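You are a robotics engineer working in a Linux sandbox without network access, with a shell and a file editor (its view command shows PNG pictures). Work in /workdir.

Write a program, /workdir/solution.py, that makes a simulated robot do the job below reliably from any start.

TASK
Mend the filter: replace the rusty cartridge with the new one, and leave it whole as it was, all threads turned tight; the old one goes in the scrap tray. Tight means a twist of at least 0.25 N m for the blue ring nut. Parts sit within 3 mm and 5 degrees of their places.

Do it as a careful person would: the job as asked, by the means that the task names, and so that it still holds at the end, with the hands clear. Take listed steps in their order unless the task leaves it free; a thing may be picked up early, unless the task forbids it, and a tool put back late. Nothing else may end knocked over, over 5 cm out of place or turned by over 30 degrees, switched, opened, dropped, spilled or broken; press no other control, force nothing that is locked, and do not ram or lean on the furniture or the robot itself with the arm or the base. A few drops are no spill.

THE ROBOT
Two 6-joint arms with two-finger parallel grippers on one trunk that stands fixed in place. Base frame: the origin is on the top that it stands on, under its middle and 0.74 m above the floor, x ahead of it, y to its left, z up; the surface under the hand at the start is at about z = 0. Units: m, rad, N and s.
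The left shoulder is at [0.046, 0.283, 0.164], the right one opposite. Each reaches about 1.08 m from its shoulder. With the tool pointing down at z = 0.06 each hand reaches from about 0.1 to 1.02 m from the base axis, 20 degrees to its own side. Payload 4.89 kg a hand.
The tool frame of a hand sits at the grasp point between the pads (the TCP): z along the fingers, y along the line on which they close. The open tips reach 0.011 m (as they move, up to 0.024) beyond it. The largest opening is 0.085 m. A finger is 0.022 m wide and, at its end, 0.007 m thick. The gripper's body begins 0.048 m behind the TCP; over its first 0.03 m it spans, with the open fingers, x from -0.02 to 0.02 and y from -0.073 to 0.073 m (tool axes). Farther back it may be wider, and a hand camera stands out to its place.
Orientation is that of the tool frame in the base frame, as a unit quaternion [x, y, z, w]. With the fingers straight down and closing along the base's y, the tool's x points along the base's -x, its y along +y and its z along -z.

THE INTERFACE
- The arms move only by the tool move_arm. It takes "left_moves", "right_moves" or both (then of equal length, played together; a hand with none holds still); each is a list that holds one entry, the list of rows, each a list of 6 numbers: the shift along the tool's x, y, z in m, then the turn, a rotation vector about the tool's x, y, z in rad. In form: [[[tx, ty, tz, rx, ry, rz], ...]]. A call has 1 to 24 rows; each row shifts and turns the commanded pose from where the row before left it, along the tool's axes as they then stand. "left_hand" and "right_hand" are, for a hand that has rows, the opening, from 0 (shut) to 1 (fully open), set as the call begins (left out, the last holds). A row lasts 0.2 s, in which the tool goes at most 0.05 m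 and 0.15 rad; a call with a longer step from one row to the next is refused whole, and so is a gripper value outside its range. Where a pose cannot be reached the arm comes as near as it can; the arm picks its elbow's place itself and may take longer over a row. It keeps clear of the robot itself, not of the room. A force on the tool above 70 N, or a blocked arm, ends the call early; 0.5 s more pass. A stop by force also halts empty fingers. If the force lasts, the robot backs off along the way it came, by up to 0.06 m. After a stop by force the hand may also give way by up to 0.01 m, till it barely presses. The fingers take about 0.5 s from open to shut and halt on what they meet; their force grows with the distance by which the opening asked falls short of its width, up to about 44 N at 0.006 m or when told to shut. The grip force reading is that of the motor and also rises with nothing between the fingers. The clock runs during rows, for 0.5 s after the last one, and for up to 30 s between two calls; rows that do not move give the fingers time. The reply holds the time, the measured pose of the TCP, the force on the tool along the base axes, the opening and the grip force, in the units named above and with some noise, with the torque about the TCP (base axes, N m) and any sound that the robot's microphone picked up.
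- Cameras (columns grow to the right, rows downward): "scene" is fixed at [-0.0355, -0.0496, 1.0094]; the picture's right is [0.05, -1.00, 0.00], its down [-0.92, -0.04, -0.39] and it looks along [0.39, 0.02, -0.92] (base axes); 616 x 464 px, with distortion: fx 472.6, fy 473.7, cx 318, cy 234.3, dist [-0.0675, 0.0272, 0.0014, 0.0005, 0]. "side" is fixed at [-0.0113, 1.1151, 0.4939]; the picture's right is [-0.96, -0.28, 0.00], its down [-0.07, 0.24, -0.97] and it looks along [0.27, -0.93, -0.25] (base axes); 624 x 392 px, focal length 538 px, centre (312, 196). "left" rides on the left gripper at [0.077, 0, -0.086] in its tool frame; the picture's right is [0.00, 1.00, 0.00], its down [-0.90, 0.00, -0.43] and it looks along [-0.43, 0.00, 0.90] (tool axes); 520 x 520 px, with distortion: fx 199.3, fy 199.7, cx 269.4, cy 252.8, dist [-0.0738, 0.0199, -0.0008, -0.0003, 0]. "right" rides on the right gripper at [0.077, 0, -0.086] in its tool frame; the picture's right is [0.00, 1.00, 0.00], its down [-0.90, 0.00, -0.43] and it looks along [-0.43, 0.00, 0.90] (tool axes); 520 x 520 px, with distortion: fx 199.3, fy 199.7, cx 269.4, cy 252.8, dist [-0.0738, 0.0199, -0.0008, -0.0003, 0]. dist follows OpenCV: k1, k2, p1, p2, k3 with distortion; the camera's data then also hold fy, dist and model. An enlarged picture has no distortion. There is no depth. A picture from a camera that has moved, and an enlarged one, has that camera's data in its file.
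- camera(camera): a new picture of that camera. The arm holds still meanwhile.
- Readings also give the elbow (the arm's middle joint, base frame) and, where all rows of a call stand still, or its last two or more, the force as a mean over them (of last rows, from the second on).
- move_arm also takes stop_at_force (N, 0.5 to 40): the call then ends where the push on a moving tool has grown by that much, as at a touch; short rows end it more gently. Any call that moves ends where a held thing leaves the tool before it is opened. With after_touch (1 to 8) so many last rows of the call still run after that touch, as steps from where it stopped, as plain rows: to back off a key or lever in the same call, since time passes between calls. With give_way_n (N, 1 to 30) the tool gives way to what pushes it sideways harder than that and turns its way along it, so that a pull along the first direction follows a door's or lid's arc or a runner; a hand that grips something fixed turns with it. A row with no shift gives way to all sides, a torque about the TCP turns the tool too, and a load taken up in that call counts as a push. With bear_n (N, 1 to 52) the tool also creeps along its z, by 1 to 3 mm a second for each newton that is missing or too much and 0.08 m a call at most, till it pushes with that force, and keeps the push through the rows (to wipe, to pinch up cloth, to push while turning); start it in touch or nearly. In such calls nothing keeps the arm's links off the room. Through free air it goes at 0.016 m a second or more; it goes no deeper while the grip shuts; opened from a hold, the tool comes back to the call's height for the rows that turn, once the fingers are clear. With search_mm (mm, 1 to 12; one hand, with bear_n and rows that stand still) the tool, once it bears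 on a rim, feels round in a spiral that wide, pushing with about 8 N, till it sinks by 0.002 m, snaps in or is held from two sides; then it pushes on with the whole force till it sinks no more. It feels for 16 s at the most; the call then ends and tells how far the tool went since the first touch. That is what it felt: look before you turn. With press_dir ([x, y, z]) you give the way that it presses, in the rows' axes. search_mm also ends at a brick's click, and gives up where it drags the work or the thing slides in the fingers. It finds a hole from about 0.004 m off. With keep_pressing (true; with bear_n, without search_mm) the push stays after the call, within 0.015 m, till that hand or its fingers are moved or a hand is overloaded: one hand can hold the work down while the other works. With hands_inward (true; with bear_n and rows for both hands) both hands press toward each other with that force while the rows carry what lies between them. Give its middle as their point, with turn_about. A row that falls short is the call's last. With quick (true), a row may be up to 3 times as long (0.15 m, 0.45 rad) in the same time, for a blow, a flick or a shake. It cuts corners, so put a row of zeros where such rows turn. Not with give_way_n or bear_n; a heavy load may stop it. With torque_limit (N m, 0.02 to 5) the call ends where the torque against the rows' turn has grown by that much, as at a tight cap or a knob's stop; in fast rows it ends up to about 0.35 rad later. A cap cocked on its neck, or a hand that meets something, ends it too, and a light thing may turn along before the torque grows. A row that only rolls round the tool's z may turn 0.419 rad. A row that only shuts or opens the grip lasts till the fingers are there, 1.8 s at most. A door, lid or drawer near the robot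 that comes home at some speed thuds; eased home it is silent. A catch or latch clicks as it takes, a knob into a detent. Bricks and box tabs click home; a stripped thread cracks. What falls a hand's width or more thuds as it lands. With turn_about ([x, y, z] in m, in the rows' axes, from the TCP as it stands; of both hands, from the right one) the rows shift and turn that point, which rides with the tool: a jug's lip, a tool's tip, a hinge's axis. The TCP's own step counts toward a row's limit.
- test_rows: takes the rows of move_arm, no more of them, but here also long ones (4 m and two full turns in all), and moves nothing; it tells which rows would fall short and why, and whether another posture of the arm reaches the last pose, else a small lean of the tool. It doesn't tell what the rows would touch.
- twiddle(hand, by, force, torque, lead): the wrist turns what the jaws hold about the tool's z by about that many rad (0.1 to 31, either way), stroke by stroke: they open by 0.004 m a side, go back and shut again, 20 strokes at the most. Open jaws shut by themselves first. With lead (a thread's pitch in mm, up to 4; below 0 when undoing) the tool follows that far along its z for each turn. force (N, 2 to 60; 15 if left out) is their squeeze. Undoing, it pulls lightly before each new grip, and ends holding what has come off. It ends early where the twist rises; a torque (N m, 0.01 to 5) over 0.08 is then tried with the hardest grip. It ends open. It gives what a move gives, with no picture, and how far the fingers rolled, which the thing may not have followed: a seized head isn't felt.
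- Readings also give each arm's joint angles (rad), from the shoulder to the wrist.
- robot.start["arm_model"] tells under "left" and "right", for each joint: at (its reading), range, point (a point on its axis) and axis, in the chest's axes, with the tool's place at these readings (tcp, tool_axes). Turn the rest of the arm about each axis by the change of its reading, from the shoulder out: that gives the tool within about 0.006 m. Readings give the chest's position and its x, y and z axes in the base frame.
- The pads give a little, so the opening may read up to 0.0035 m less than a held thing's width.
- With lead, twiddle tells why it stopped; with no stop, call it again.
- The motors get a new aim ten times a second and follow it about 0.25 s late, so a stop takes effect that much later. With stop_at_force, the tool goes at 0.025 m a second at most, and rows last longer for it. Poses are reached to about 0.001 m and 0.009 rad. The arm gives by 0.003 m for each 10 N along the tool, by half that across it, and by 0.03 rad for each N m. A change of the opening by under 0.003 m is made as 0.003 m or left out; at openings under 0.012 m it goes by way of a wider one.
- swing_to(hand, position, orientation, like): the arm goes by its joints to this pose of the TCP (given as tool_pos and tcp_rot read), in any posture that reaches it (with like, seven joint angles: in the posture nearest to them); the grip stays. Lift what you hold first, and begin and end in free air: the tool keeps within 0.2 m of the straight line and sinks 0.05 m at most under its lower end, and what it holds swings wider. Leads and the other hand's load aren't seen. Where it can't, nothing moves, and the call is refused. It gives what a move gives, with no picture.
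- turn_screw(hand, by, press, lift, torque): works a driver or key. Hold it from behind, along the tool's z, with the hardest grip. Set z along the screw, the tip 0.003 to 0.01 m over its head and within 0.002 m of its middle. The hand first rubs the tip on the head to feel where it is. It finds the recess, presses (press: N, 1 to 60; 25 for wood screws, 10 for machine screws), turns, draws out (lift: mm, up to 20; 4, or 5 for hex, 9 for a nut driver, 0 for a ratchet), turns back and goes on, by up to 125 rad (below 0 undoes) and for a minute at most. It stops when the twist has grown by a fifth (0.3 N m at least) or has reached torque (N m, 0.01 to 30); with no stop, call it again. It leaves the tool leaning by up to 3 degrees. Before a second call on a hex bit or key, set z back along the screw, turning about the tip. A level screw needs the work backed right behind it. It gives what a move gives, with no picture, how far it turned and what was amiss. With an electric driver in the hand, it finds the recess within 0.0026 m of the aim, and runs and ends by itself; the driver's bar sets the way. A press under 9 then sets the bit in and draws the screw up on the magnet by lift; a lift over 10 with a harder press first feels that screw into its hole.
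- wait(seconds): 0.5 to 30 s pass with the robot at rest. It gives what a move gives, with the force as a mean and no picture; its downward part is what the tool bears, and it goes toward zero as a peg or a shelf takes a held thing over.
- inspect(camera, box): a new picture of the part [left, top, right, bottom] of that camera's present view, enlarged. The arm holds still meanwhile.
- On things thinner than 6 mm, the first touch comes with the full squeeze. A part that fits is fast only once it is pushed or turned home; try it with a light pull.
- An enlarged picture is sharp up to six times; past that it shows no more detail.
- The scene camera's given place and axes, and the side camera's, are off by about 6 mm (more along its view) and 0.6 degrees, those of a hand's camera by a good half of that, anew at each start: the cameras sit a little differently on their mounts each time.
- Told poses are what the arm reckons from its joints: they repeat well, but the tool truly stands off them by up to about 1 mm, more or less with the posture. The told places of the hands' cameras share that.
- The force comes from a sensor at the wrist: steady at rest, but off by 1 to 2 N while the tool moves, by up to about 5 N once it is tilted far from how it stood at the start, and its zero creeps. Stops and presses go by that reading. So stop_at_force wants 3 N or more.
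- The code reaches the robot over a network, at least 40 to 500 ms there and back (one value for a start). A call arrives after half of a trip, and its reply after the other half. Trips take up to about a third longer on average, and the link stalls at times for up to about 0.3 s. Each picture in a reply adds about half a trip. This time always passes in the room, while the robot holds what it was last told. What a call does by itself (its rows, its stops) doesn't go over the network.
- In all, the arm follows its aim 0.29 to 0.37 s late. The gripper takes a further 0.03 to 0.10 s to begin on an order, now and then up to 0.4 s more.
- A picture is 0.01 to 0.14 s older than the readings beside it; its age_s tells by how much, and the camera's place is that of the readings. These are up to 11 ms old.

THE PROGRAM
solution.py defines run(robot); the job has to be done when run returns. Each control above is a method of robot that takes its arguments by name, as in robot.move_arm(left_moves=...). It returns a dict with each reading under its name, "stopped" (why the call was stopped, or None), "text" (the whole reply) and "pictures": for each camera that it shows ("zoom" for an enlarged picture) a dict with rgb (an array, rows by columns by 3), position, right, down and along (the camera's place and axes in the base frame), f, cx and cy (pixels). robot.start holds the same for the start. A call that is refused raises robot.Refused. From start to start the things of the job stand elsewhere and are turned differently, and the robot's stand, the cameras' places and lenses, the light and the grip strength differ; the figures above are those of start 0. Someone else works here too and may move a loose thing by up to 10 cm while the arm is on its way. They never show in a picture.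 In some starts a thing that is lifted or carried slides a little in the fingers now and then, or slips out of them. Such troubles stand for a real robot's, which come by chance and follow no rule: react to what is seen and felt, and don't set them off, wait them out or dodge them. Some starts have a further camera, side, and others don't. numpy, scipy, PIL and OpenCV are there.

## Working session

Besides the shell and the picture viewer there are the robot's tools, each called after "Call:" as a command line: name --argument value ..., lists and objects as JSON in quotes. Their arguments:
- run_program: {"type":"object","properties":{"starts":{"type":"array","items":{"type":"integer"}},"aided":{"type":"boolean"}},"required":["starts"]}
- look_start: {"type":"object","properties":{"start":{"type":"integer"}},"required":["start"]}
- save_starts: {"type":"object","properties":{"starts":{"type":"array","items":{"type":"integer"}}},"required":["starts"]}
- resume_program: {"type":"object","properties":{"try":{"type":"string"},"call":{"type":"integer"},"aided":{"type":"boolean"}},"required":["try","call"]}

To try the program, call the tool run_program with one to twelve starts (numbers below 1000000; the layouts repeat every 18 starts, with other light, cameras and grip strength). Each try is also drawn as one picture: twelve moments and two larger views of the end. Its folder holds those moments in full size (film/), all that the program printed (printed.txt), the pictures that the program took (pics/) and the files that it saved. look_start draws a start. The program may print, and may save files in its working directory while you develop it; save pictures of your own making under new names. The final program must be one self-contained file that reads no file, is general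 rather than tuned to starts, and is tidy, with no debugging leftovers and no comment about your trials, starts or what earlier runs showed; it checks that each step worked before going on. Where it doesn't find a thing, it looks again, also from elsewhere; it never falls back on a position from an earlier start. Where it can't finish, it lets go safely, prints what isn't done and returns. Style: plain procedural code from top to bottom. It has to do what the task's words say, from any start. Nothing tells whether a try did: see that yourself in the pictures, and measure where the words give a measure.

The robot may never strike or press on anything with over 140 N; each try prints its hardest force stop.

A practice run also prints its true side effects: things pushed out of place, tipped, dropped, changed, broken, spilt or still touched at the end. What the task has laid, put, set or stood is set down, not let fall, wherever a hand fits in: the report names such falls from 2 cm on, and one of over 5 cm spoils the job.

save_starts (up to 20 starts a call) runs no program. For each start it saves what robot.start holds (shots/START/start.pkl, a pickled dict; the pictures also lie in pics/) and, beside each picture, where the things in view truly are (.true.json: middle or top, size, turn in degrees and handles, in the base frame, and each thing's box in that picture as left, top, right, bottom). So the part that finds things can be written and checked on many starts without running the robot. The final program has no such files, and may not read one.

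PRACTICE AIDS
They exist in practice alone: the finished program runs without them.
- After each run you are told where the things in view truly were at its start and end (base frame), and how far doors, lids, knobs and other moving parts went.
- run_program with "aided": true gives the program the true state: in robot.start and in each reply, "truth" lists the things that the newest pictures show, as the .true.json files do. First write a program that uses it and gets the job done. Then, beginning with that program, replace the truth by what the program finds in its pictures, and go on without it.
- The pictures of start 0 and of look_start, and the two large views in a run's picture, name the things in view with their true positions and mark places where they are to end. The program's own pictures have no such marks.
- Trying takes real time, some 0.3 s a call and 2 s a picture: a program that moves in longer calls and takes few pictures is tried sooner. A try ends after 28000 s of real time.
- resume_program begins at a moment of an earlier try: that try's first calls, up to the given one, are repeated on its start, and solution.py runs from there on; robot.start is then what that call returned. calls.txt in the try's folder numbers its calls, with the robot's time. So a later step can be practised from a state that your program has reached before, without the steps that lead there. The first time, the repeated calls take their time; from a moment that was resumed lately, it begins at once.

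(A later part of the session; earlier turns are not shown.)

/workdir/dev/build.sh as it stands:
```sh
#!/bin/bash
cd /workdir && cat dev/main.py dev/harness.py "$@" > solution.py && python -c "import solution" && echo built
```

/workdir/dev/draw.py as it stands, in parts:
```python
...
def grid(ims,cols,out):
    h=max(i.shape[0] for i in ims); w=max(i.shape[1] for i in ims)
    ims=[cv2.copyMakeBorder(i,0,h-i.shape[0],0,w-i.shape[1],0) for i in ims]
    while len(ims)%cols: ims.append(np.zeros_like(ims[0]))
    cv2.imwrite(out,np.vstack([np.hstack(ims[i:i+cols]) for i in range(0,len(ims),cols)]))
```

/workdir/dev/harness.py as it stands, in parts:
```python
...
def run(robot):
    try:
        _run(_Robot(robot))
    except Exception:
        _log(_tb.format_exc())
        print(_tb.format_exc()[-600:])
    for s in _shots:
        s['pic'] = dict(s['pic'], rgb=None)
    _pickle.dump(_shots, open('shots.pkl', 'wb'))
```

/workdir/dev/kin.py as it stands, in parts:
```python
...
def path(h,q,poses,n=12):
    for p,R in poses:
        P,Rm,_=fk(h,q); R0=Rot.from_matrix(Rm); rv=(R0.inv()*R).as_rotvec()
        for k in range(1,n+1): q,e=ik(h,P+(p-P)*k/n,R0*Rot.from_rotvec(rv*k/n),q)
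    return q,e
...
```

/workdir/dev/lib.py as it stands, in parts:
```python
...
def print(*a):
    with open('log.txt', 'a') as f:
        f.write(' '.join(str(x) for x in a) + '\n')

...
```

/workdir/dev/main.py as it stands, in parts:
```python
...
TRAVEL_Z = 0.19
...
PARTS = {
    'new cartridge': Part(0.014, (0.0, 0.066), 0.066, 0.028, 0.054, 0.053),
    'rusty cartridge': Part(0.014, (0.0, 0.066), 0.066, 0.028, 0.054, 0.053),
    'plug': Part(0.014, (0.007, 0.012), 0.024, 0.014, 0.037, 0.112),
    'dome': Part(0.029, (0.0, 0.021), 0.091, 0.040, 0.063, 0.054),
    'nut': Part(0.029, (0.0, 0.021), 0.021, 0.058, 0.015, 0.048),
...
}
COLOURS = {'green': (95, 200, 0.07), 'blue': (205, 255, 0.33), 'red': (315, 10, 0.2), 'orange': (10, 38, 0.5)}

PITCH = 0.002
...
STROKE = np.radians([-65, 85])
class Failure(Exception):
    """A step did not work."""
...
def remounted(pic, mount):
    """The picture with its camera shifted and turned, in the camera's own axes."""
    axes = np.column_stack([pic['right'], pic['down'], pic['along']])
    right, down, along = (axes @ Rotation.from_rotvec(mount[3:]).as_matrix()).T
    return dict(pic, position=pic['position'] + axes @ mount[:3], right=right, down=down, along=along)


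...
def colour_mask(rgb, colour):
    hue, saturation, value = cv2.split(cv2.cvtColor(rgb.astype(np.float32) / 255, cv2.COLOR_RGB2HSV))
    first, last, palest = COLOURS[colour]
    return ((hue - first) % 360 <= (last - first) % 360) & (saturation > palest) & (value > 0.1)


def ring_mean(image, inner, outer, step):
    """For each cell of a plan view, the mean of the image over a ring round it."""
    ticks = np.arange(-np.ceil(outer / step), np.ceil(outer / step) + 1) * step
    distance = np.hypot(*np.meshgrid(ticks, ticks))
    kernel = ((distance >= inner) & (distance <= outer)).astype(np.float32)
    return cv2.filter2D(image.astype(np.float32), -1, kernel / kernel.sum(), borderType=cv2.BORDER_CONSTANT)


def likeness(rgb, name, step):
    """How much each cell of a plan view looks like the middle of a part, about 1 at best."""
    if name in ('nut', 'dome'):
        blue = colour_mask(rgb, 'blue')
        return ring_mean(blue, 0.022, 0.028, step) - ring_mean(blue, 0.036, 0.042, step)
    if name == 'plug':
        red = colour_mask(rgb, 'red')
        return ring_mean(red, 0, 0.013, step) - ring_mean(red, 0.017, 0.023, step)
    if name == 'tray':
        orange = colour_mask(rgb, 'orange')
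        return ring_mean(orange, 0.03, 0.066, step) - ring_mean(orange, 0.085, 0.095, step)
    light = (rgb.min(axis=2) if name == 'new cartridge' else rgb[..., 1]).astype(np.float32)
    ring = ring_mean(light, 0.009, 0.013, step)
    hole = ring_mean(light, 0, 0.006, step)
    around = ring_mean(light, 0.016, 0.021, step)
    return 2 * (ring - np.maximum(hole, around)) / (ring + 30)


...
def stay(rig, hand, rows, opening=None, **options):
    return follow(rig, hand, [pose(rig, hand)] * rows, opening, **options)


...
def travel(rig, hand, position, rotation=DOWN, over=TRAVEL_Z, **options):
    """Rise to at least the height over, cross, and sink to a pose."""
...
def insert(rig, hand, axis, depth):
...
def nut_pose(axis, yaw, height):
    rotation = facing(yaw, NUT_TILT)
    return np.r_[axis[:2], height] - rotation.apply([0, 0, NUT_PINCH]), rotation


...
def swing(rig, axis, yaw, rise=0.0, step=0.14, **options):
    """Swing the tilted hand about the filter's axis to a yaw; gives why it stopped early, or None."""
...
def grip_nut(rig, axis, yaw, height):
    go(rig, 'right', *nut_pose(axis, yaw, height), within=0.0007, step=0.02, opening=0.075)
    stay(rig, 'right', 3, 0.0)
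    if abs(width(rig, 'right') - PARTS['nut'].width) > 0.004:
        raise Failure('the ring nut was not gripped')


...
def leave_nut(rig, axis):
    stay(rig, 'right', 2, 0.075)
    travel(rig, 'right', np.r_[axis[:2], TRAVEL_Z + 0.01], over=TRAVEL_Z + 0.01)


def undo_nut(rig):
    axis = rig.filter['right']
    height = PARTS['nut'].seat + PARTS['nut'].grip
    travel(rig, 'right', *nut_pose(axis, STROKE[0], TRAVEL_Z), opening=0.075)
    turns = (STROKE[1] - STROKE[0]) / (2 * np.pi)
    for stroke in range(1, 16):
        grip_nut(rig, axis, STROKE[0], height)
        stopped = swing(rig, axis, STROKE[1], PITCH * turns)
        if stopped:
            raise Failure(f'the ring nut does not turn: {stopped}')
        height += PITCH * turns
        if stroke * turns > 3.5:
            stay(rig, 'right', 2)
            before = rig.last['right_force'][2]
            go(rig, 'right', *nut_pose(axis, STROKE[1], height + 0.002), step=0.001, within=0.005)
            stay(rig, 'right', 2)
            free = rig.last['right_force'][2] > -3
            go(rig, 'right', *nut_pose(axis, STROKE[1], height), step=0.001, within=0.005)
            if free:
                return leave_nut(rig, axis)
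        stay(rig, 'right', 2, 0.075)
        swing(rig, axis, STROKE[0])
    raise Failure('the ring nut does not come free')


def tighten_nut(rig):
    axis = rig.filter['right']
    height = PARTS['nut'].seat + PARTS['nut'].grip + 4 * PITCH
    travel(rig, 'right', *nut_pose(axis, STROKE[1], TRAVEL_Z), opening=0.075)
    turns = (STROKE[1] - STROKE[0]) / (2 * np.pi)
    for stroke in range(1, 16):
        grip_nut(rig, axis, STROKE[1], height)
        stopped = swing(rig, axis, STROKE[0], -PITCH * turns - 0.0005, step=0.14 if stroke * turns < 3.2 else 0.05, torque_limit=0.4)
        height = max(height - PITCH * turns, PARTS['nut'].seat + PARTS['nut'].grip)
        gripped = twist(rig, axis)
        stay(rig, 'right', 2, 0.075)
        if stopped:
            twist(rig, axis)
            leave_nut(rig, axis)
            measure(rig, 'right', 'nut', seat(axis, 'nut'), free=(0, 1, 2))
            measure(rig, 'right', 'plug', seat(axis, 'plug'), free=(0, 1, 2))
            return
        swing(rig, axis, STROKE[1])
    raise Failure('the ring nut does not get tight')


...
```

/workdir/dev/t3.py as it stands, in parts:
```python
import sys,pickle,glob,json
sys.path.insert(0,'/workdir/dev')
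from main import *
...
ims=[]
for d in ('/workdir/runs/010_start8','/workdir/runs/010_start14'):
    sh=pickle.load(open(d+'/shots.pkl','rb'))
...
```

View /workdir/m1.png

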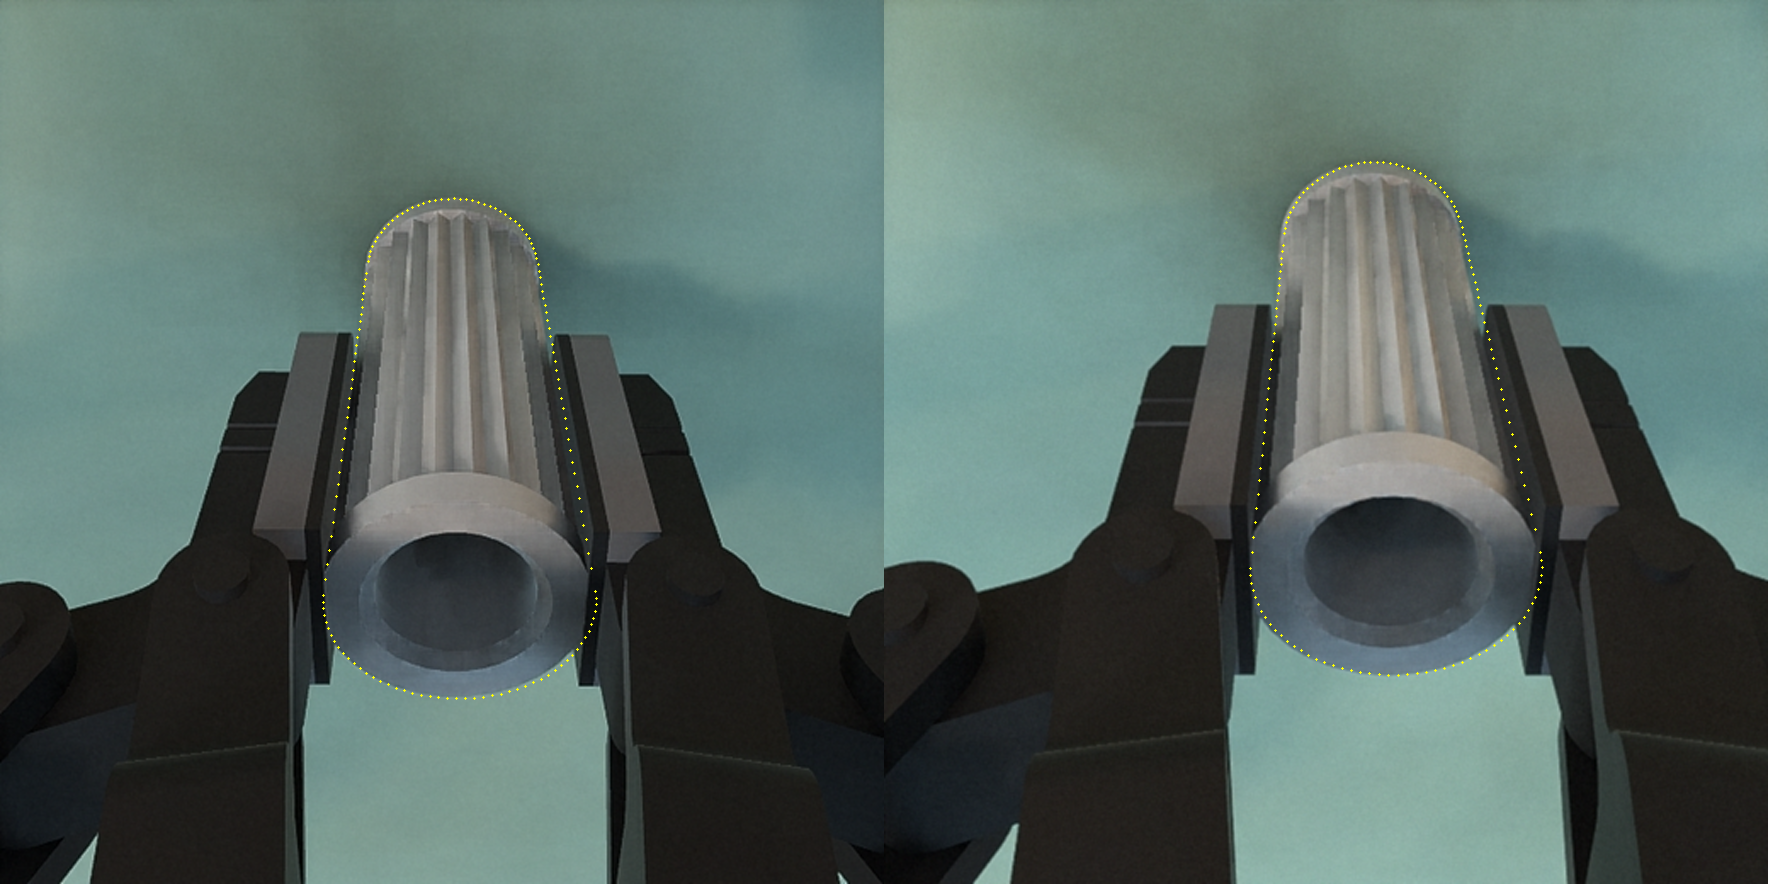

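```bash
cd /workdir && cat > dev/load.py <<'E'
import pickle,glob,cv2,numpy as np,os
import main as M
def shots(d):
    sh=pickle.load(open(d+'/shots.pkl','rb'))
    fs=[f for f in sorted(glob.glob(d+'/pics/*.png'),key=lambda f:int(os.path.basename(f).split('_')[0])) if not os.path.basename(f).startswith('000')]
    fs=fs[-len(sh):]
    for s,f in zip(sh,fs):
        s['file']=f
        s['raw']=dict(s['pic'],rgb=cv2.imread(f)[...,::-1].copy())
        s['pic']=M.remounted(s['raw'],s['mount'])
        s['T']={x['name']:x for x in s['truth']}
    return {s['n']:s for s in sh}
E
cat > dev/show.py <<'E'
# show.py out cols size run:n,n,... ...
import sys; sys.path.insert(0,'/workdir/dev')
import load,draw,cv2,glob
ims=[]
for a in sys.argv[4:]:
    r,ns=a.split(':'); d=glob.glob('/workdir/runs/'+r+'*')[0]; sh=load.shots(d)
    for n in (sh if ns=='all' else map(int,ns.split(','))):
        im=sh[n]['raw']['rgb'][...,::-1]; s=int(sys.argv[3])/max(im.shape[:2])
        im=cv2.resize(im,None,fx=s,fy=s,interpolation=cv2.INTER_AREA if s<1 else cv2.INTER_CUBIC)
        cv2.putText(im,f"{d.split('/')[-1]} #{n}",(3,14),0,0.45,(0,255,255),1); ims.append(im)
draw.grid(ims,int(sys.argv[2]),sys.argv[1])
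E
df -h /workdir | tail -1; python dev/show.py m1.png 3 500 014_start1:168,157,137,144,164,160
```

```text
/dev/vda        252G  1.8G   80G   3% /
```

View /workdir/m1.png

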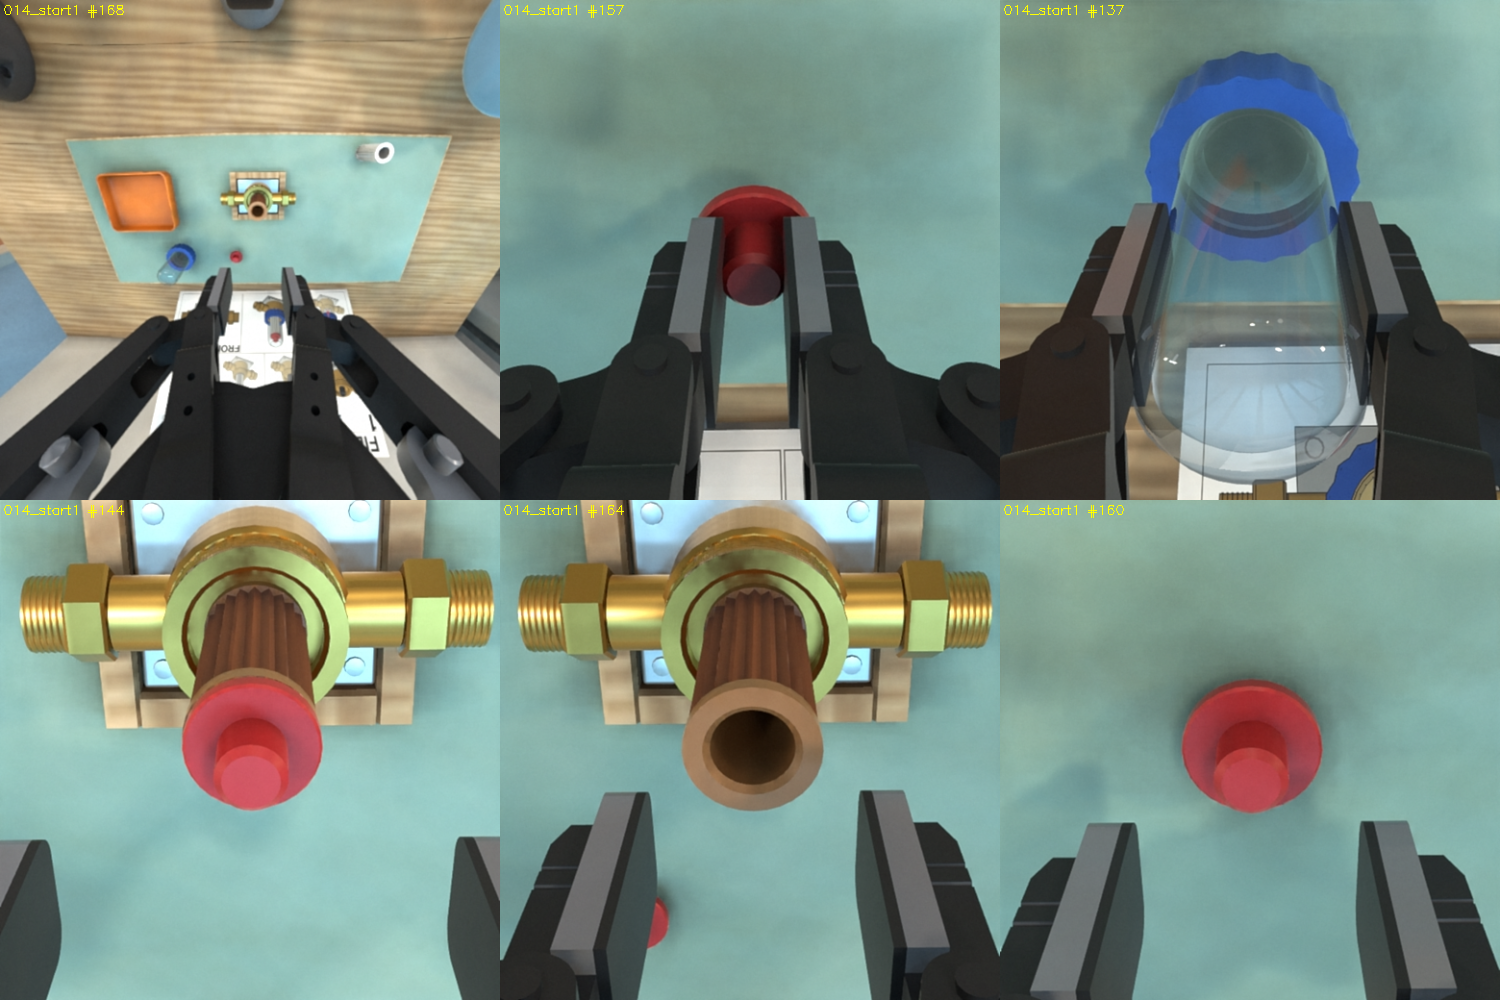

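```bash
cd /workdir && python - <<'E'
import re
s=open('dev/main.py').read()
s=s.replace("""    light = (rgb.min(axis=2) if name == 'new cartridge' else rgb[..., 1]).astype(np.float32)
    ring = ring_mean(light, 0.009, 0.013, step)
    hole = ring_mean(light, 0, 0.006, step)
    around = ring_mean(light, 0.016, 0.021, step)
    return 2 * (ring - np.maximum(hole, around)) / (ring + 30)
""","""    if name == 'rusty cartridge':
        ring = cv2.erode(rgb[..., 0], ring_kernel(0.0105, 0.012, step)).astype(np.float32)
        brown = ring_mean(colour_mask(rgb, 'brown'), 0.009, 0.013, step)
        return 2 * brown * (ring - ring_mean(rgb[..., 0], 0, 0.006, step)) / (ring + 30)
    white = rgb.min(axis=2)
    ring = ring_mean(white, 0.009, 0.013, step)
    beside = np.maximum(ring_mean(white, 0, 0.006, step), ring_mean(white, 0.016, 0.021, step))
    return 2 * (ring - beside) / (ring + 30)
""")
s=s.replace('''def ring_mean(image, inner, outer, step):
    """For each cell of a plan view, the mean of the image over a ring round it."""
    ticks = np.arange(-np.ceil(outer / step), np.ceil(outer / step) + 1) * step
    distance = np.hypot(*np.meshgrid(ticks, ticks))
    kernel = ((distance >= inner) & (distance <= outer)).astype(np.float32)
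''','''def ring_kernel(inner, outer, step):
    ticks = np.arange(-np.ceil(outer / step), np.ceil(outer / step) + 1) * step
    distance = np.hypot(*np.meshgrid(ticks, ticks))
    return ((distance >= inner) & (distance <= outer)).astype(np.uint8)


def ring_mean(image, inner, outer, step):
    """For each cell of a plan view, the mean of the image over a ring round it."""
    kernel = ring_kernel(inner, outer, step)
''')
s=s.replace("'orange': (10, 38, 0.5)}","'orange': (10, 38, 0.5),\n           'brown': (5, 42, 0.2)}")
open('dev/main.py','w').write(s)
h=open('dev/harness.py').read()
h=h.replace("s['pic'] = dict(s['pic'], rgb=None)","s['pic'] = dict(s['pic'], rgb=cv2.imencode('.png', s['pic']['rgb'])[1])")
h=h.replace("print(_tb.format_exc()[-600:])","print(_tb.format_exc().strip().split('\\n')[-1])")
open('dev/harness.py','w').write(h)
open('dev/load.py','w').write('''import pickle,glob,cv2,numpy as np,os
import main as M
def shots(d):
    sh=pickle.load(open(d+'/shots.pkl','rb'))
    for s in sh:
        s['raw']=dict(s['pic'],rgb=cv2.imdecode(s['pic']['rgb'],1))
        s['pic']=M.remounted(s['raw'],s['mount'])
        s['T']={x['name']:x for x in s['truth']}
    return {s['n']:s for s in sh}
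''')
E
dev/build.sh
```

```text
built
```

Call:
run_program --starts '[22]' --aided true

```text
start 22: the program ran to its end; ended at 223 s after 116 calls; force stops 0; side effects: inlet dome is still touched; picture: runs/016_start22/film.png
truly, at the start (base frame, m): new cartridge middle [0.205, 0.228, 0.045], turned 136.0 degrees; red end plug middle [0.3, 0.055, 0.124], turned -90.0 degrees; clear filter dome middle [0.3, 0.055, 0.1], turned -90.0 degrees; blue ring nut middle [0.3, 0.055, 0.058], turned -90.0 degrees; rusty cartridge middle [0.3, 0.055, 0.086], turned -90.0 degrees; scrap tray top [0.305, -0.17, 0.016], turned -90.0 degrees; water filter leaflet middle [0.626, 0.056, 0.133], turned -91.0 degrees; scrap tray middle [0.305, -0.17, 0.027], turned -90.0 degrees; water filter work board middle [0.35, 0.055, 0.011], turned -90.0 degrees; brass filter head middle [0.3, 0.055, 0.042], turned -90.0 degrees
truly, at the end (base frame, m): new cartridge middle [0.205, 0.228, 0.045], turned 136.0 degrees; red end plug middle [0.3, 0.055, 0.124], turned -89.0 degrees; clear filter dome middle [0.3, 0.054, 0.107], turned -89.0 degrees; blue ring nut middle [0.3, 0.055, 0.066], turned 178.0 degrees; rusty cartridge middle [0.3, 0.055, 0.086], turned -89.0 degrees; scrap tray top [0.305, -0.17, 0.016], turned -90.0 degrees; brass filter head middle [0.3, 0.055, 0.042], turned -89.0 degrees; water filter work board middle [0.35, 0.055, 0.011], turned -90.0 degrees; scrap tray middle [0.305, -0.17, 0.027], turned -90.0 degrees; water filter leaflet middle [0.626, 0.056, 0.133], turned -91.0 degrees
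<run_path>.Failure: the dome does not come off
```

```bash
cd /workdir && cat > dev/brief.sh <<'E'
#!/bin/bash
# brief.sh run [from-pattern]
sed -n "/${2:-survey}/,\$p" /workdir/runs/$1*/log.txt | grep -v '^ *#[0-9]* t[0-9]* [lr] [0-9]* [^{]*$' | sed 's/inspect {.*/inspect/; s/camera {.*/camera/; s/0\.0000 0\.0000 1\.0000/up/; s/0\.0300 0\.0010 //; s/^ *//' | grep -v 'truth' | cut -c1-${3:-170}
E
chmod +x dev/brief.sh; dev/brief.sh 016 'find right rusty' | grep -v "^#.*right_hand': [0-9.]*} *$"
```

```text
(no output)
```

```bash
cd /workdir && tail -42 runs/016_start22/log.txt | cut -c1-260
```

```text
    #98 t194 r 2 [0.3033 0.0482 0.0771] R[0.2 45.1 -64.8] F [3.9 -1.2 -1.5] Tz 0.3 w 0.0752 gf 0.2 {'right_hand': 0.882} 
    #99 t195 r 3 [0.3036 0.0478 0.0774] R[0.2 44.9 -64.8] F [7.2 -1.1 -1.6] Tz 0.29 w 0.0592 gf 35.7 {'right_hand': 0.0} 
  #100 t200 r 20 [0.3003 0.0618 0.0785] R[0.3 45.2 85.4] F [1.5 -3.9 1.3] Tz 0.21 w 0.0592 gf 35.4  
  #101 t201 r 2 [0.3003 0.0618 0.0785] R[0.3 45.2 85.4] F [1.2 -3.6 1.4] Tz 0.22 w 0.0592 gf 35.7  
  #102 t202 r 3 [0.3004 0.0615 0.0786] R[0.3 44.9 85.0] F [-2.1 -0.7 -1.9] Tz 0.24 w 0.0592 gf 35.4  
  #103 t204 r 2 [0.3004 0.0615 0.0786] R[0.3 44.9 85.0] F [-2.4 -0.5 -1.8] Tz 0.24 w 0.0592 gf 35.2  
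  #104 t205 r 3 [0.3001 0.0617 0.0785] R[0.3 45.0 85.4] F [-3.2 -0.2 1.6] Tz 0.17 w 0.0592 gf 35.3  
  > leave_nut [0.3000 0.0544 0.1120]
    #105 t206 r 2 [0.3000 0.0617 0.0785] R[-0.4 45.0 84.9] F [-2.9 -0.7 1.6] Tz 0.22 w 0.0752 gf 0.1 {'right_hand': 0.882} 
    #106 t208 r 4 [0.3002 0.0607 0.2004] R[-0.4 45.0 84.9] F [-2.5 -0.7 1.3] Tz 0.16 w 0.0752 gf 0.0  
    #107 t211 r 13 [0.3002 0.0551 0.1997] R[0.2 0.2 -0.2] F [-0.1 0.2 -0.3] Tz 0.0 w 0.0752 gf 0.0  
> find right plug
  #108 t212 r 2 [0.3001 0.0542 0.1994] R[0.2 0.2 -0.1] F [0.5 0.2 -0.7] Tz 0.0 w 0.0752 gf 0.2  
  #109 t213 r 2 [0.3002 0.0542 0.1860] R[-0.3 -0.2 0.3] F [0.2 0.2 0.4] Tz 0.0 w 0.0752 gf 0.1  
  #110 inspect {'camera': 'right', 'box': [213, 197, 327, 312]} new [0.205, 0.228, 0.045] 0; red [0.3, 0.055, 0.124] 0; clear [0.3, 0.055, 0.1] 0; blue [0.3, 0.055, 0.066] 0; rusty [0.3, 0.055, 0.086] 0; brass [0.3, 0.055, 0.042] 0; water [0.35, 0.055, 0.011] 
  = spot plug [0.3000 0.0544 0.1120] 0.0300 0.0010 -> ([0.2980 0.0544 0.1120], 0.9771)
  = fit_outline plug [0.2980 0.0544 0.1120] -> ([0.3002 0.0543 0.1120], [0.0000 0.0000 1.0000], 0.9894)
= find right plug -> [0.3002 0.0543 0.1120]
#111 inspect {'camera': 'right', 'box': [210, 175, 329, 295]} new [0.205, 0.228, 0.045] 0; red [0.3, 0.055, 0.124] 0; clear [0.3, 0.055, 0.1] 0; blue [0.3, 0.055, 0.066] 0; rusty [0.3, 0.055, 0.086] 0; brass [0.3, 0.055, 0.042] 0; water [0.35, 0.055, 0.011] 0;
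= spot nut [0.3002 0.0543 0.0560] 0.0300 0.0010 -> ([0.3002 0.0543 0.0560], 0.6591)
= fit_outline nut [0.3002 0.0543 0.0560] -> ([0.2994 0.0541 0.0575], [0.0000 0.0000 1.0000], 0.8000)
> pick_up right dome [0.3002 0.0543 0.0540] 0.1550
  #112 t215 r 2 [0.2999 0.0543 0.1801] R[0.2 -0.3 -0.1] F [0.0 -0.1 0.1] Tz 0.03 w 0.0652 gf 0.1 {'right_hand': 0.765} 
  #113 t219 r 17 [0.3001 0.0548 0.1177] R[0.2 -0.3 -0.1] F [0.3 -0.7 0.2] Tz 0.01 w 0.0652 gf 0.1 {'stop_at_force': 6} 
  #114 t220 r 2 [0.3004 0.0538 0.1167] R[-0.3 0.3 -0.1] F [0.3 -0.3 -0.5] Tz 0.02 w 0.0652 gf 0.1  
  #115 t222 r 4 [0.3003 0.0539 0.1168] R[-0.2 0.3 -0.1] F [0.0 -0.1 -0.5] Tz 0.01 w 0.04 gf 17.7 {'right_hand': 0.412} 
  #116 t223 r 7 [0.3001 0.0541 0.1242] R[-0.2 0.3 -0.1] F [1.3 -0.3 -2.7] Tz 0.0 w 0.04 gf 17.8 {'stop_at_force': 6} ["stopped in row 5 (right hand): the force on the tool changed by as much as was asked; the commanded pose now lies on the row's line, as far a
     truth new [0.205, 0.228, 0.045] 0; red [0.3, 0.055, 0.124] 0; clear [0.3, 0.054, 0.107] 0; blue [0.3, 0.055, 0.066] 0; rusty [0.3, 0.055, 0.086] 0; brass [0.3, 0.055, 0.042] 0; water [0.35, 0.055, 0.011] 0; scrap [0.305, -0.17, 0.027] 0
  !! pick_up Failure('the dome does not come off')
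Traceback (most recent call last):
  File "solution.py", line 663, in run
    _run(_Robot(robot))
    ~~~~^^^^^^^^^^^^^^^
  File "solution.py", line 546, in run
    pick_up(rig, 'right', 'dome', seat(axis, 'dome'), 0.155)
    ~~~~~~~^^^^^^^^^^^^^^^^^^^^^^^^^^^^^^^^^^^^^^^^^^^^^^^^^
  File "solution.py", line 611, in inner
    out = fn(*a, **k)
  File "solution.py", line 407, in pick_up
    raise Failure(f'the {name} does not come off')
<run_path>.Failure: the dome does not come off
```

```bash
cd /workdir && python - <<'E'
s=open('dev/main.py').read()
a=s.index("def undo_nut(rig):"); b=s.index("def tighten_nut(rig):")
s=s[:a]+'''def undo_nut(rig):
    axis = rig.filter['right']
    height = PARTS['nut'].seat + PARTS['nut'].grip
    travel(rig, 'right', *nut_pose(axis, STROKE[0], TRAVEL_Z), opening=0.075)
    turns = (STROKE[1] - STROKE[0]) / (2 * np.pi)
    for stroke in range(11):
        if stroke:
            stay(rig, 'right', 2, 0.075)
            swing(rig, axis, STROKE[0])
        grip_nut(rig, axis, STROKE[0], height + PITCH * min(stroke * turns, 4))
        stopped = swing(rig, axis, STROKE[1], PITCH * turns * (stroke * turns < 4))
        if stopped:
            raise Failure(f'the ring nut does not turn: {stopped}')
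    leave_nut(rig, axis)


'''+s[b:]
open('dev/main.py','w').write(s)
E
dev/build.sh
```

```text
built
```

Call:
run_program --starts '[22,23]' --aided true

```text
start 22: the program ran to its end; ended at 447 s after 267 calls; force stops 0; side effects: none; picture: runs/017_start22/film.png
truly, at the start (base frame, m): new cartridge middle [0.205, 0.228, 0.045], turned 136.0 degrees; red end plug middle [0.3, 0.055, 0.124], turned -90.0 degrees; clear filter dome middle [0.3, 0.055, 0.1], turned -90.0 degrees; blue ring nut middle [0.3, 0.055, 0.058], turned -90.0 degrees; rusty cartridge middle [0.3, 0.055, 0.086], turned -90.0 degrees; scrap tray top [0.305, -0.17, 0.016], turned -90.0 degrees; water filter leaflet middle [0.626, 0.056, 0.133], turned -91.0 degrees; scrap tray middle [0.305, -0.17, 0.027], turned -90.0 degrees; water filter work board middle [0.35, 0.055, 0.011], turned -90.0 degrees; brass filter head middle [0.3, 0.055, 0.042], turned -90.0 degrees
truly, at the end (base frame, m): new cartridge middle [0.3, 0.056, 0.086], turned 135.0 degrees; red end plug middle [0.301, 0.056, 0.124], turned -90.0 degrees; clear filter dome middle [0.301, 0.055, 0.1], turned -88.0 degrees; blue ring nut middle [0.3, 0.055, 0.065], turned -22.0 degrees; rusty cartridge middle [0.313, -0.172, 0.049], turned -89.0 degrees; scrap tray top [0.305, -0.17, 0.016], turned -90.0 degrees; scrap tray middle [0.305, -0.17, 0.027], turned -90.0 degrees

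start 23: the program ran to its end; ended at 592 s after 327 calls; force stops 0; side effects: none; picture: runs/017_start23/film.png
truly, at the start (base frame, m): new cartridge middle [0.21, 0.172, 0.045], turned 16.0 degrees; red end plug middle [0.25, -0.045, 0.124], turned -90.0 degrees; clear filter dome middle [0.25, -0.045, 0.1], turned -90.0 degrees; blue ring nut middle [0.25, -0.045, 0.058], turned -90.0 degrees; rusty cartridge middle [0.25, -0.045, 0.086], turned -90.0 degrees; scrap tray top [0.255, -0.27, 0.016], turned -90.0 degrees; water filter leaflet middle [0.572, -0.045, 0.133], turned -90.0 degrees; water filter work board middle [0.3, -0.045, 0.011], turned -90.0 degrees; brass filter head middle [0.25, -0.045, 0.042], turned -90.0 degrees; scrap tray middle [0.255, -0.27, 0.027], turned -90.0 degrees
truly, at the end (base frame, m): new cartridge middle [0.25, -0.045, 0.086], turned 14.0 degrees; red end plug middle [0.25, -0.046, 0.124], turned -93.0 degrees; clear filter dome middle [0.25, -0.045, 0.1], turned -95.0 degrees; blue ring nut middle [0.25, -0.045, 0.058], turned -153.0 degrees; rusty cartridge middle [0.258, -0.271, 0.049], turned -90.0 degrees; scrap tray top [0.255, -0.27, 0.016], turned -90.0 degrees; boot dryer key middle [0.586, 0.69, 0.19], slid to -0.0 (shut 0.0, open 0.004); scrap tray middle [0.255, -0.27, 0.027], turned -90.0 degrees
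truly, parts that move: boot dryer key slides from 0 (shut) to 4 (open) mm: -0 at the start, -0 to -0 on the way, -0 at the end
```

```bash
cd /workdir && ls -la --time-style=full-iso runs/017*/log.txt runs/017*/solution.py; dev/brief.sh 017_start22 'find right rusty' | grep -v "^#.*_hand': [0-9.]*} *$" | grep -v inspect
```

```text
-rw-r--r-- 1 agent agent 48410 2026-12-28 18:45:38.858845601 +0000 runs/017_start22/log.txt
-rw-r--r-- 1 agent agent 28733 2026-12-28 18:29:33.801030943 +0000 runs/017_start22/solution.py
-rw-r--r-- 1 agent agent 57357 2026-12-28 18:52:37.306860895 +0000 runs/017_start23/log.txt
-rw-r--r-- 1 agent agent 28733 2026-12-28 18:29:34.574370447 +0000 runs/017_start23/solution.py
> find right rusty cartridge
= spot rusty cartridge [0.3003 0.0546 0.0530] -> ([0.3003 0.0546 0.0530], 1.1256)
= fit_outline rusty cartridge [0.3003 0.0546 0.0530] -> ([0.3013 0.0543 0.0530], [up], 0.9805)
= find right rusty cartridge -> [0.3013 0.0543 0.0530]
> pick_up right rusty cartridge [0.3013 0.0543 0.0530] 0.0900
#155 t289 r 13 [0.3014 0.0543 0.1074] R[-0.1 0.1 -0.1] F [-0.1 0.0 -0.1] Tz 0.04 w 0.0528 gf 0.2 {'stop_at_force': 6} 
#158 t294 r 6 [0.3019 0.0543 0.1268] R[0.2 -0.2 0.3] F [-0.1 0.2 -1.5] Tz -0.01 w 0.028 gf 17.6 {'stop_at_force': 6} 
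#162 camera
= spot tray [0.3030 -0.1750 0.0120] 0.1200 0.0020 -> ([0.3140 -0.1720 0.0120], 0.9016)
> set_down right [0.3140 -0.1720 0.0160]
#166 t303 r 9 [0.3145 -0.1720 0.0698] R[0.1 0.1 0.3] F [0.7 0.0 0.5] Tz 0.01 w 0.028 gf 17.5 {'stop_at_force': 3} ["stopped in row 8 (right hand): the force on the tool c
> release right
= spot rusty cartridge [0.3145 -0.1720 0.0160] -> ([0.3135 -0.1720 0.0160], 1.1385)
= fit_outline rusty cartridge [0.3135 -0.1720 0.0160] -> ([0.3146 -0.1722 0.0160], [up], 0.9870)
> rest right
> find left new cartridge
= spot new cartridge [0.2040 0.2280 0.0120] -> ([0.2050 0.2280 0.0120], 0.7361)
= fit_outline new cartridge [0.2050 0.2280 0.0120] -> ([0.2061 0.2285 0.0120], [up], 1.0000)
= find left new cartridge -> [0.2061 0.2285 0.0120]
> pick_up left new cartridge [0.2061 0.2285 0.0120] 0.0850
#182 t326 l 13 [0.2058 0.2288 0.0663] R[0.1 0.1 0.2] F [-0.5 -0.2 0.5] Tz 0.03 w 0.0532 gf 0.0 {'stop_at_force': 6} 
#187 t333 l 6 [0.2058 0.2284 0.0857] R[0.1 0.1 0.1] F [-0.4 0.4 -0.3] Tz 0.02 w 0.0272 gf 17.6 {'stop_at_force': 6} 
> insert left [0.3003 0.0558 0.1120] 0.0190
#193 t340 l 9 [0.3009 0.0552 0.1074] R[-0.1 -0.1 -0.3] F [0.7 -0.3 0.2] Tz 0.03 w 0.0272 gf 17.1 {'stop_at_force': 4} ["stopped in row 9 (left hand): the force on the too
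> release left
= spot new cartridge [0.3003 0.0558 0.0530] -> ([0.2993 0.0558 0.0530], 0.7448)
= fit_outline new cartridge [0.2993 0.0558 0.0530] -> ([0.3010 0.0556 0.0528], [up], 1.0000)
> rest left
> find right new cartridge
= spot new cartridge [0.3003 0.0558 0.0530] -> ([0.2993 0.0548 0.0530], 0.7405)
= fit_outline new cartridge [0.2993 0.0548 0.0530] -> ([0.3007 0.0546 0.0530], [up], 1.0000)
= find right new cartridge -> [0.3007 0.0546 0.0530]
> find right plug
= spot plug [0.4303 0.0048 0.0120] -> ([0.4283 0.0038 0.0120], 1.0000)
= fit_outline plug [0.4283 0.0038 0.0120] -> ([0.4301 0.0043 0.0120], [up], 1.0000)
= find right plug -> [0.4301 0.0043 0.0120]
> pick_up right plug [0.4301 0.0043 0.0120] 0.1350
#207 t362 r 7 [0.4301 0.0041 0.0494] R[-0.3 0.0 0.0] F [0.8 -0.6 -0.1] Tz 0.02 w 0.0392 gf 0.1 {'stop_at_force': 6} 
#213 t370 r 6 [0.4290 0.0033 0.0693] R[-0.2 0.3 -0.0] F [0.9 -0.1 -1.0] Tz -0.02 w 0.014 gf 18.0 {'stop_at_force': 6} 
> insert right [0.3007 0.0546 0.0530] 0.0070
#222 t380 r 6 [0.3013 0.0554 0.1498] R[0.1 0.0 0.0] F [0.0 -0.2 0.5] Tz 0.03 w 0.014 gf 17.3 {'stop_at_force': 4} ["stopped in row 6 (right hand): the force on the tool c
> release right
= spot plug [0.3007 0.0546 0.1120] -> ([0.2987 0.0546 0.1120], 1.0000)
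= fit_outline plug [0.2987 0.0546 0.1120] -> ([0.3031 0.0549 0.1070], [up], 1.0000)
> find right plug
= spot plug [0.3007 0.0546 0.1120] -> ([0.2987 0.0546 0.1120], 1.0000)
= fit_outline plug [0.2987 0.0546 0.1120] -> ([0.3010 0.0550 0.1120], [up], 0.9787)
= find right plug -> [0.3010 0.0550 0.1120]
> find right dome
= spot dome [0.4311 -0.1149 0.0120] -> ([0.4311 -0.1159 0.0120], 0.9277)
= fit_outline dome [0.4311 -0.1159 0.0120] -> ([0.4311 -0.1159 0.0120], [up], 0.9727)
= find right dome -> [0.4311 -0.1159 0.0120]
> pick_up right dome [0.4311 -0.1159 0.0120] 0.1550
#232 t393 r 17 [0.4308 -0.1156 0.0755] R[0.1 0.0 0.0] F [0.7 0.1 -0.5] Tz 0.02 w 0.0648 gf 0.1 {'stop_at_force': 6} 
#235 t398 r 7 [0.4316 -0.1156 0.0946] R[-0.3 0.0 0.0] F [0.0 0.0 -1.9] Tz 0.0 w 0.04 gf 16.8 {'stop_at_force': 6} 
> insert right [0.3010 0.0550 0.1120] 0.0880
#243 t411 r 24 [0.3008 0.0541 0.1172] R[-0.1 0.1 -0.0] F [0.0 -0.7 2.0] Tz 0.01 w 0.04 gf 17.5 {'stop_at_force': 4} 
#244 t412 r 2 [0.3007 0.0543 0.1169] R[0.0 0.1 0.0] F [0.7 -0.7 0.4] Tz 0.04 w 0.04 gf 17.3 {'stop_at_force': 4} ["stopped in row 2 (right hand): the force on the tool ch
> release right
= spot nut [0.3010 0.0550 0.0540] -> ([0.3020 0.0540 0.0540], 0.6682)
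= fit_outline nut [0.3020 0.0540 0.0540] -> ([0.3001 0.0543 0.0576], [up], 0.8000)
> find right plug
= spot plug [0.3010 0.0550 0.1120] -> ([0.2990 0.0550 0.1120], 0.9714)
= fit_outline plug [0.2990 0.0550 0.1120] -> ([0.3007 0.0552 0.1120], [up], 0.9681)
= find right plug -> [0.3007 0.0552 0.1120]
> tighten_nut 
> grip_nut [0.3007 0.0552 0.1120] 1.4835 0.0710
#257 t433 r 20 [0.3049 0.0483 0.0767] R[-0.1 45.0 -57.3] F [3.8 -2.1 -2.3] Tz 0.19 w 0.058 gf 35.4 {'torque_limit': 0.4} ['stopped in row 19 (right hand): the torque grew
= twist [0.3007 0.0552 0.1120] -> 0.2105
= twist [0.3007 0.0552 0.1120] -> 0.2616
> leave_nut [0.3007 0.0552 0.1120]
= spot nut [0.3007 0.0552 0.0480] -> ([0.3047 0.0542 0.0480], 0.6596)
= fit_outline nut [0.3047 0.0542 0.0480] -> ([0.3004 0.0545 0.0566], [up], 0.8000)
= spot plug [0.3007 0.0552 0.1120] -> ([0.2987 0.0552 0.1120], 0.9657)
= fit_outline plug [0.2987 0.0552 0.1120] -> ([0.3029 0.0552 0.1077], [up], 0.9894)
> rest right
```

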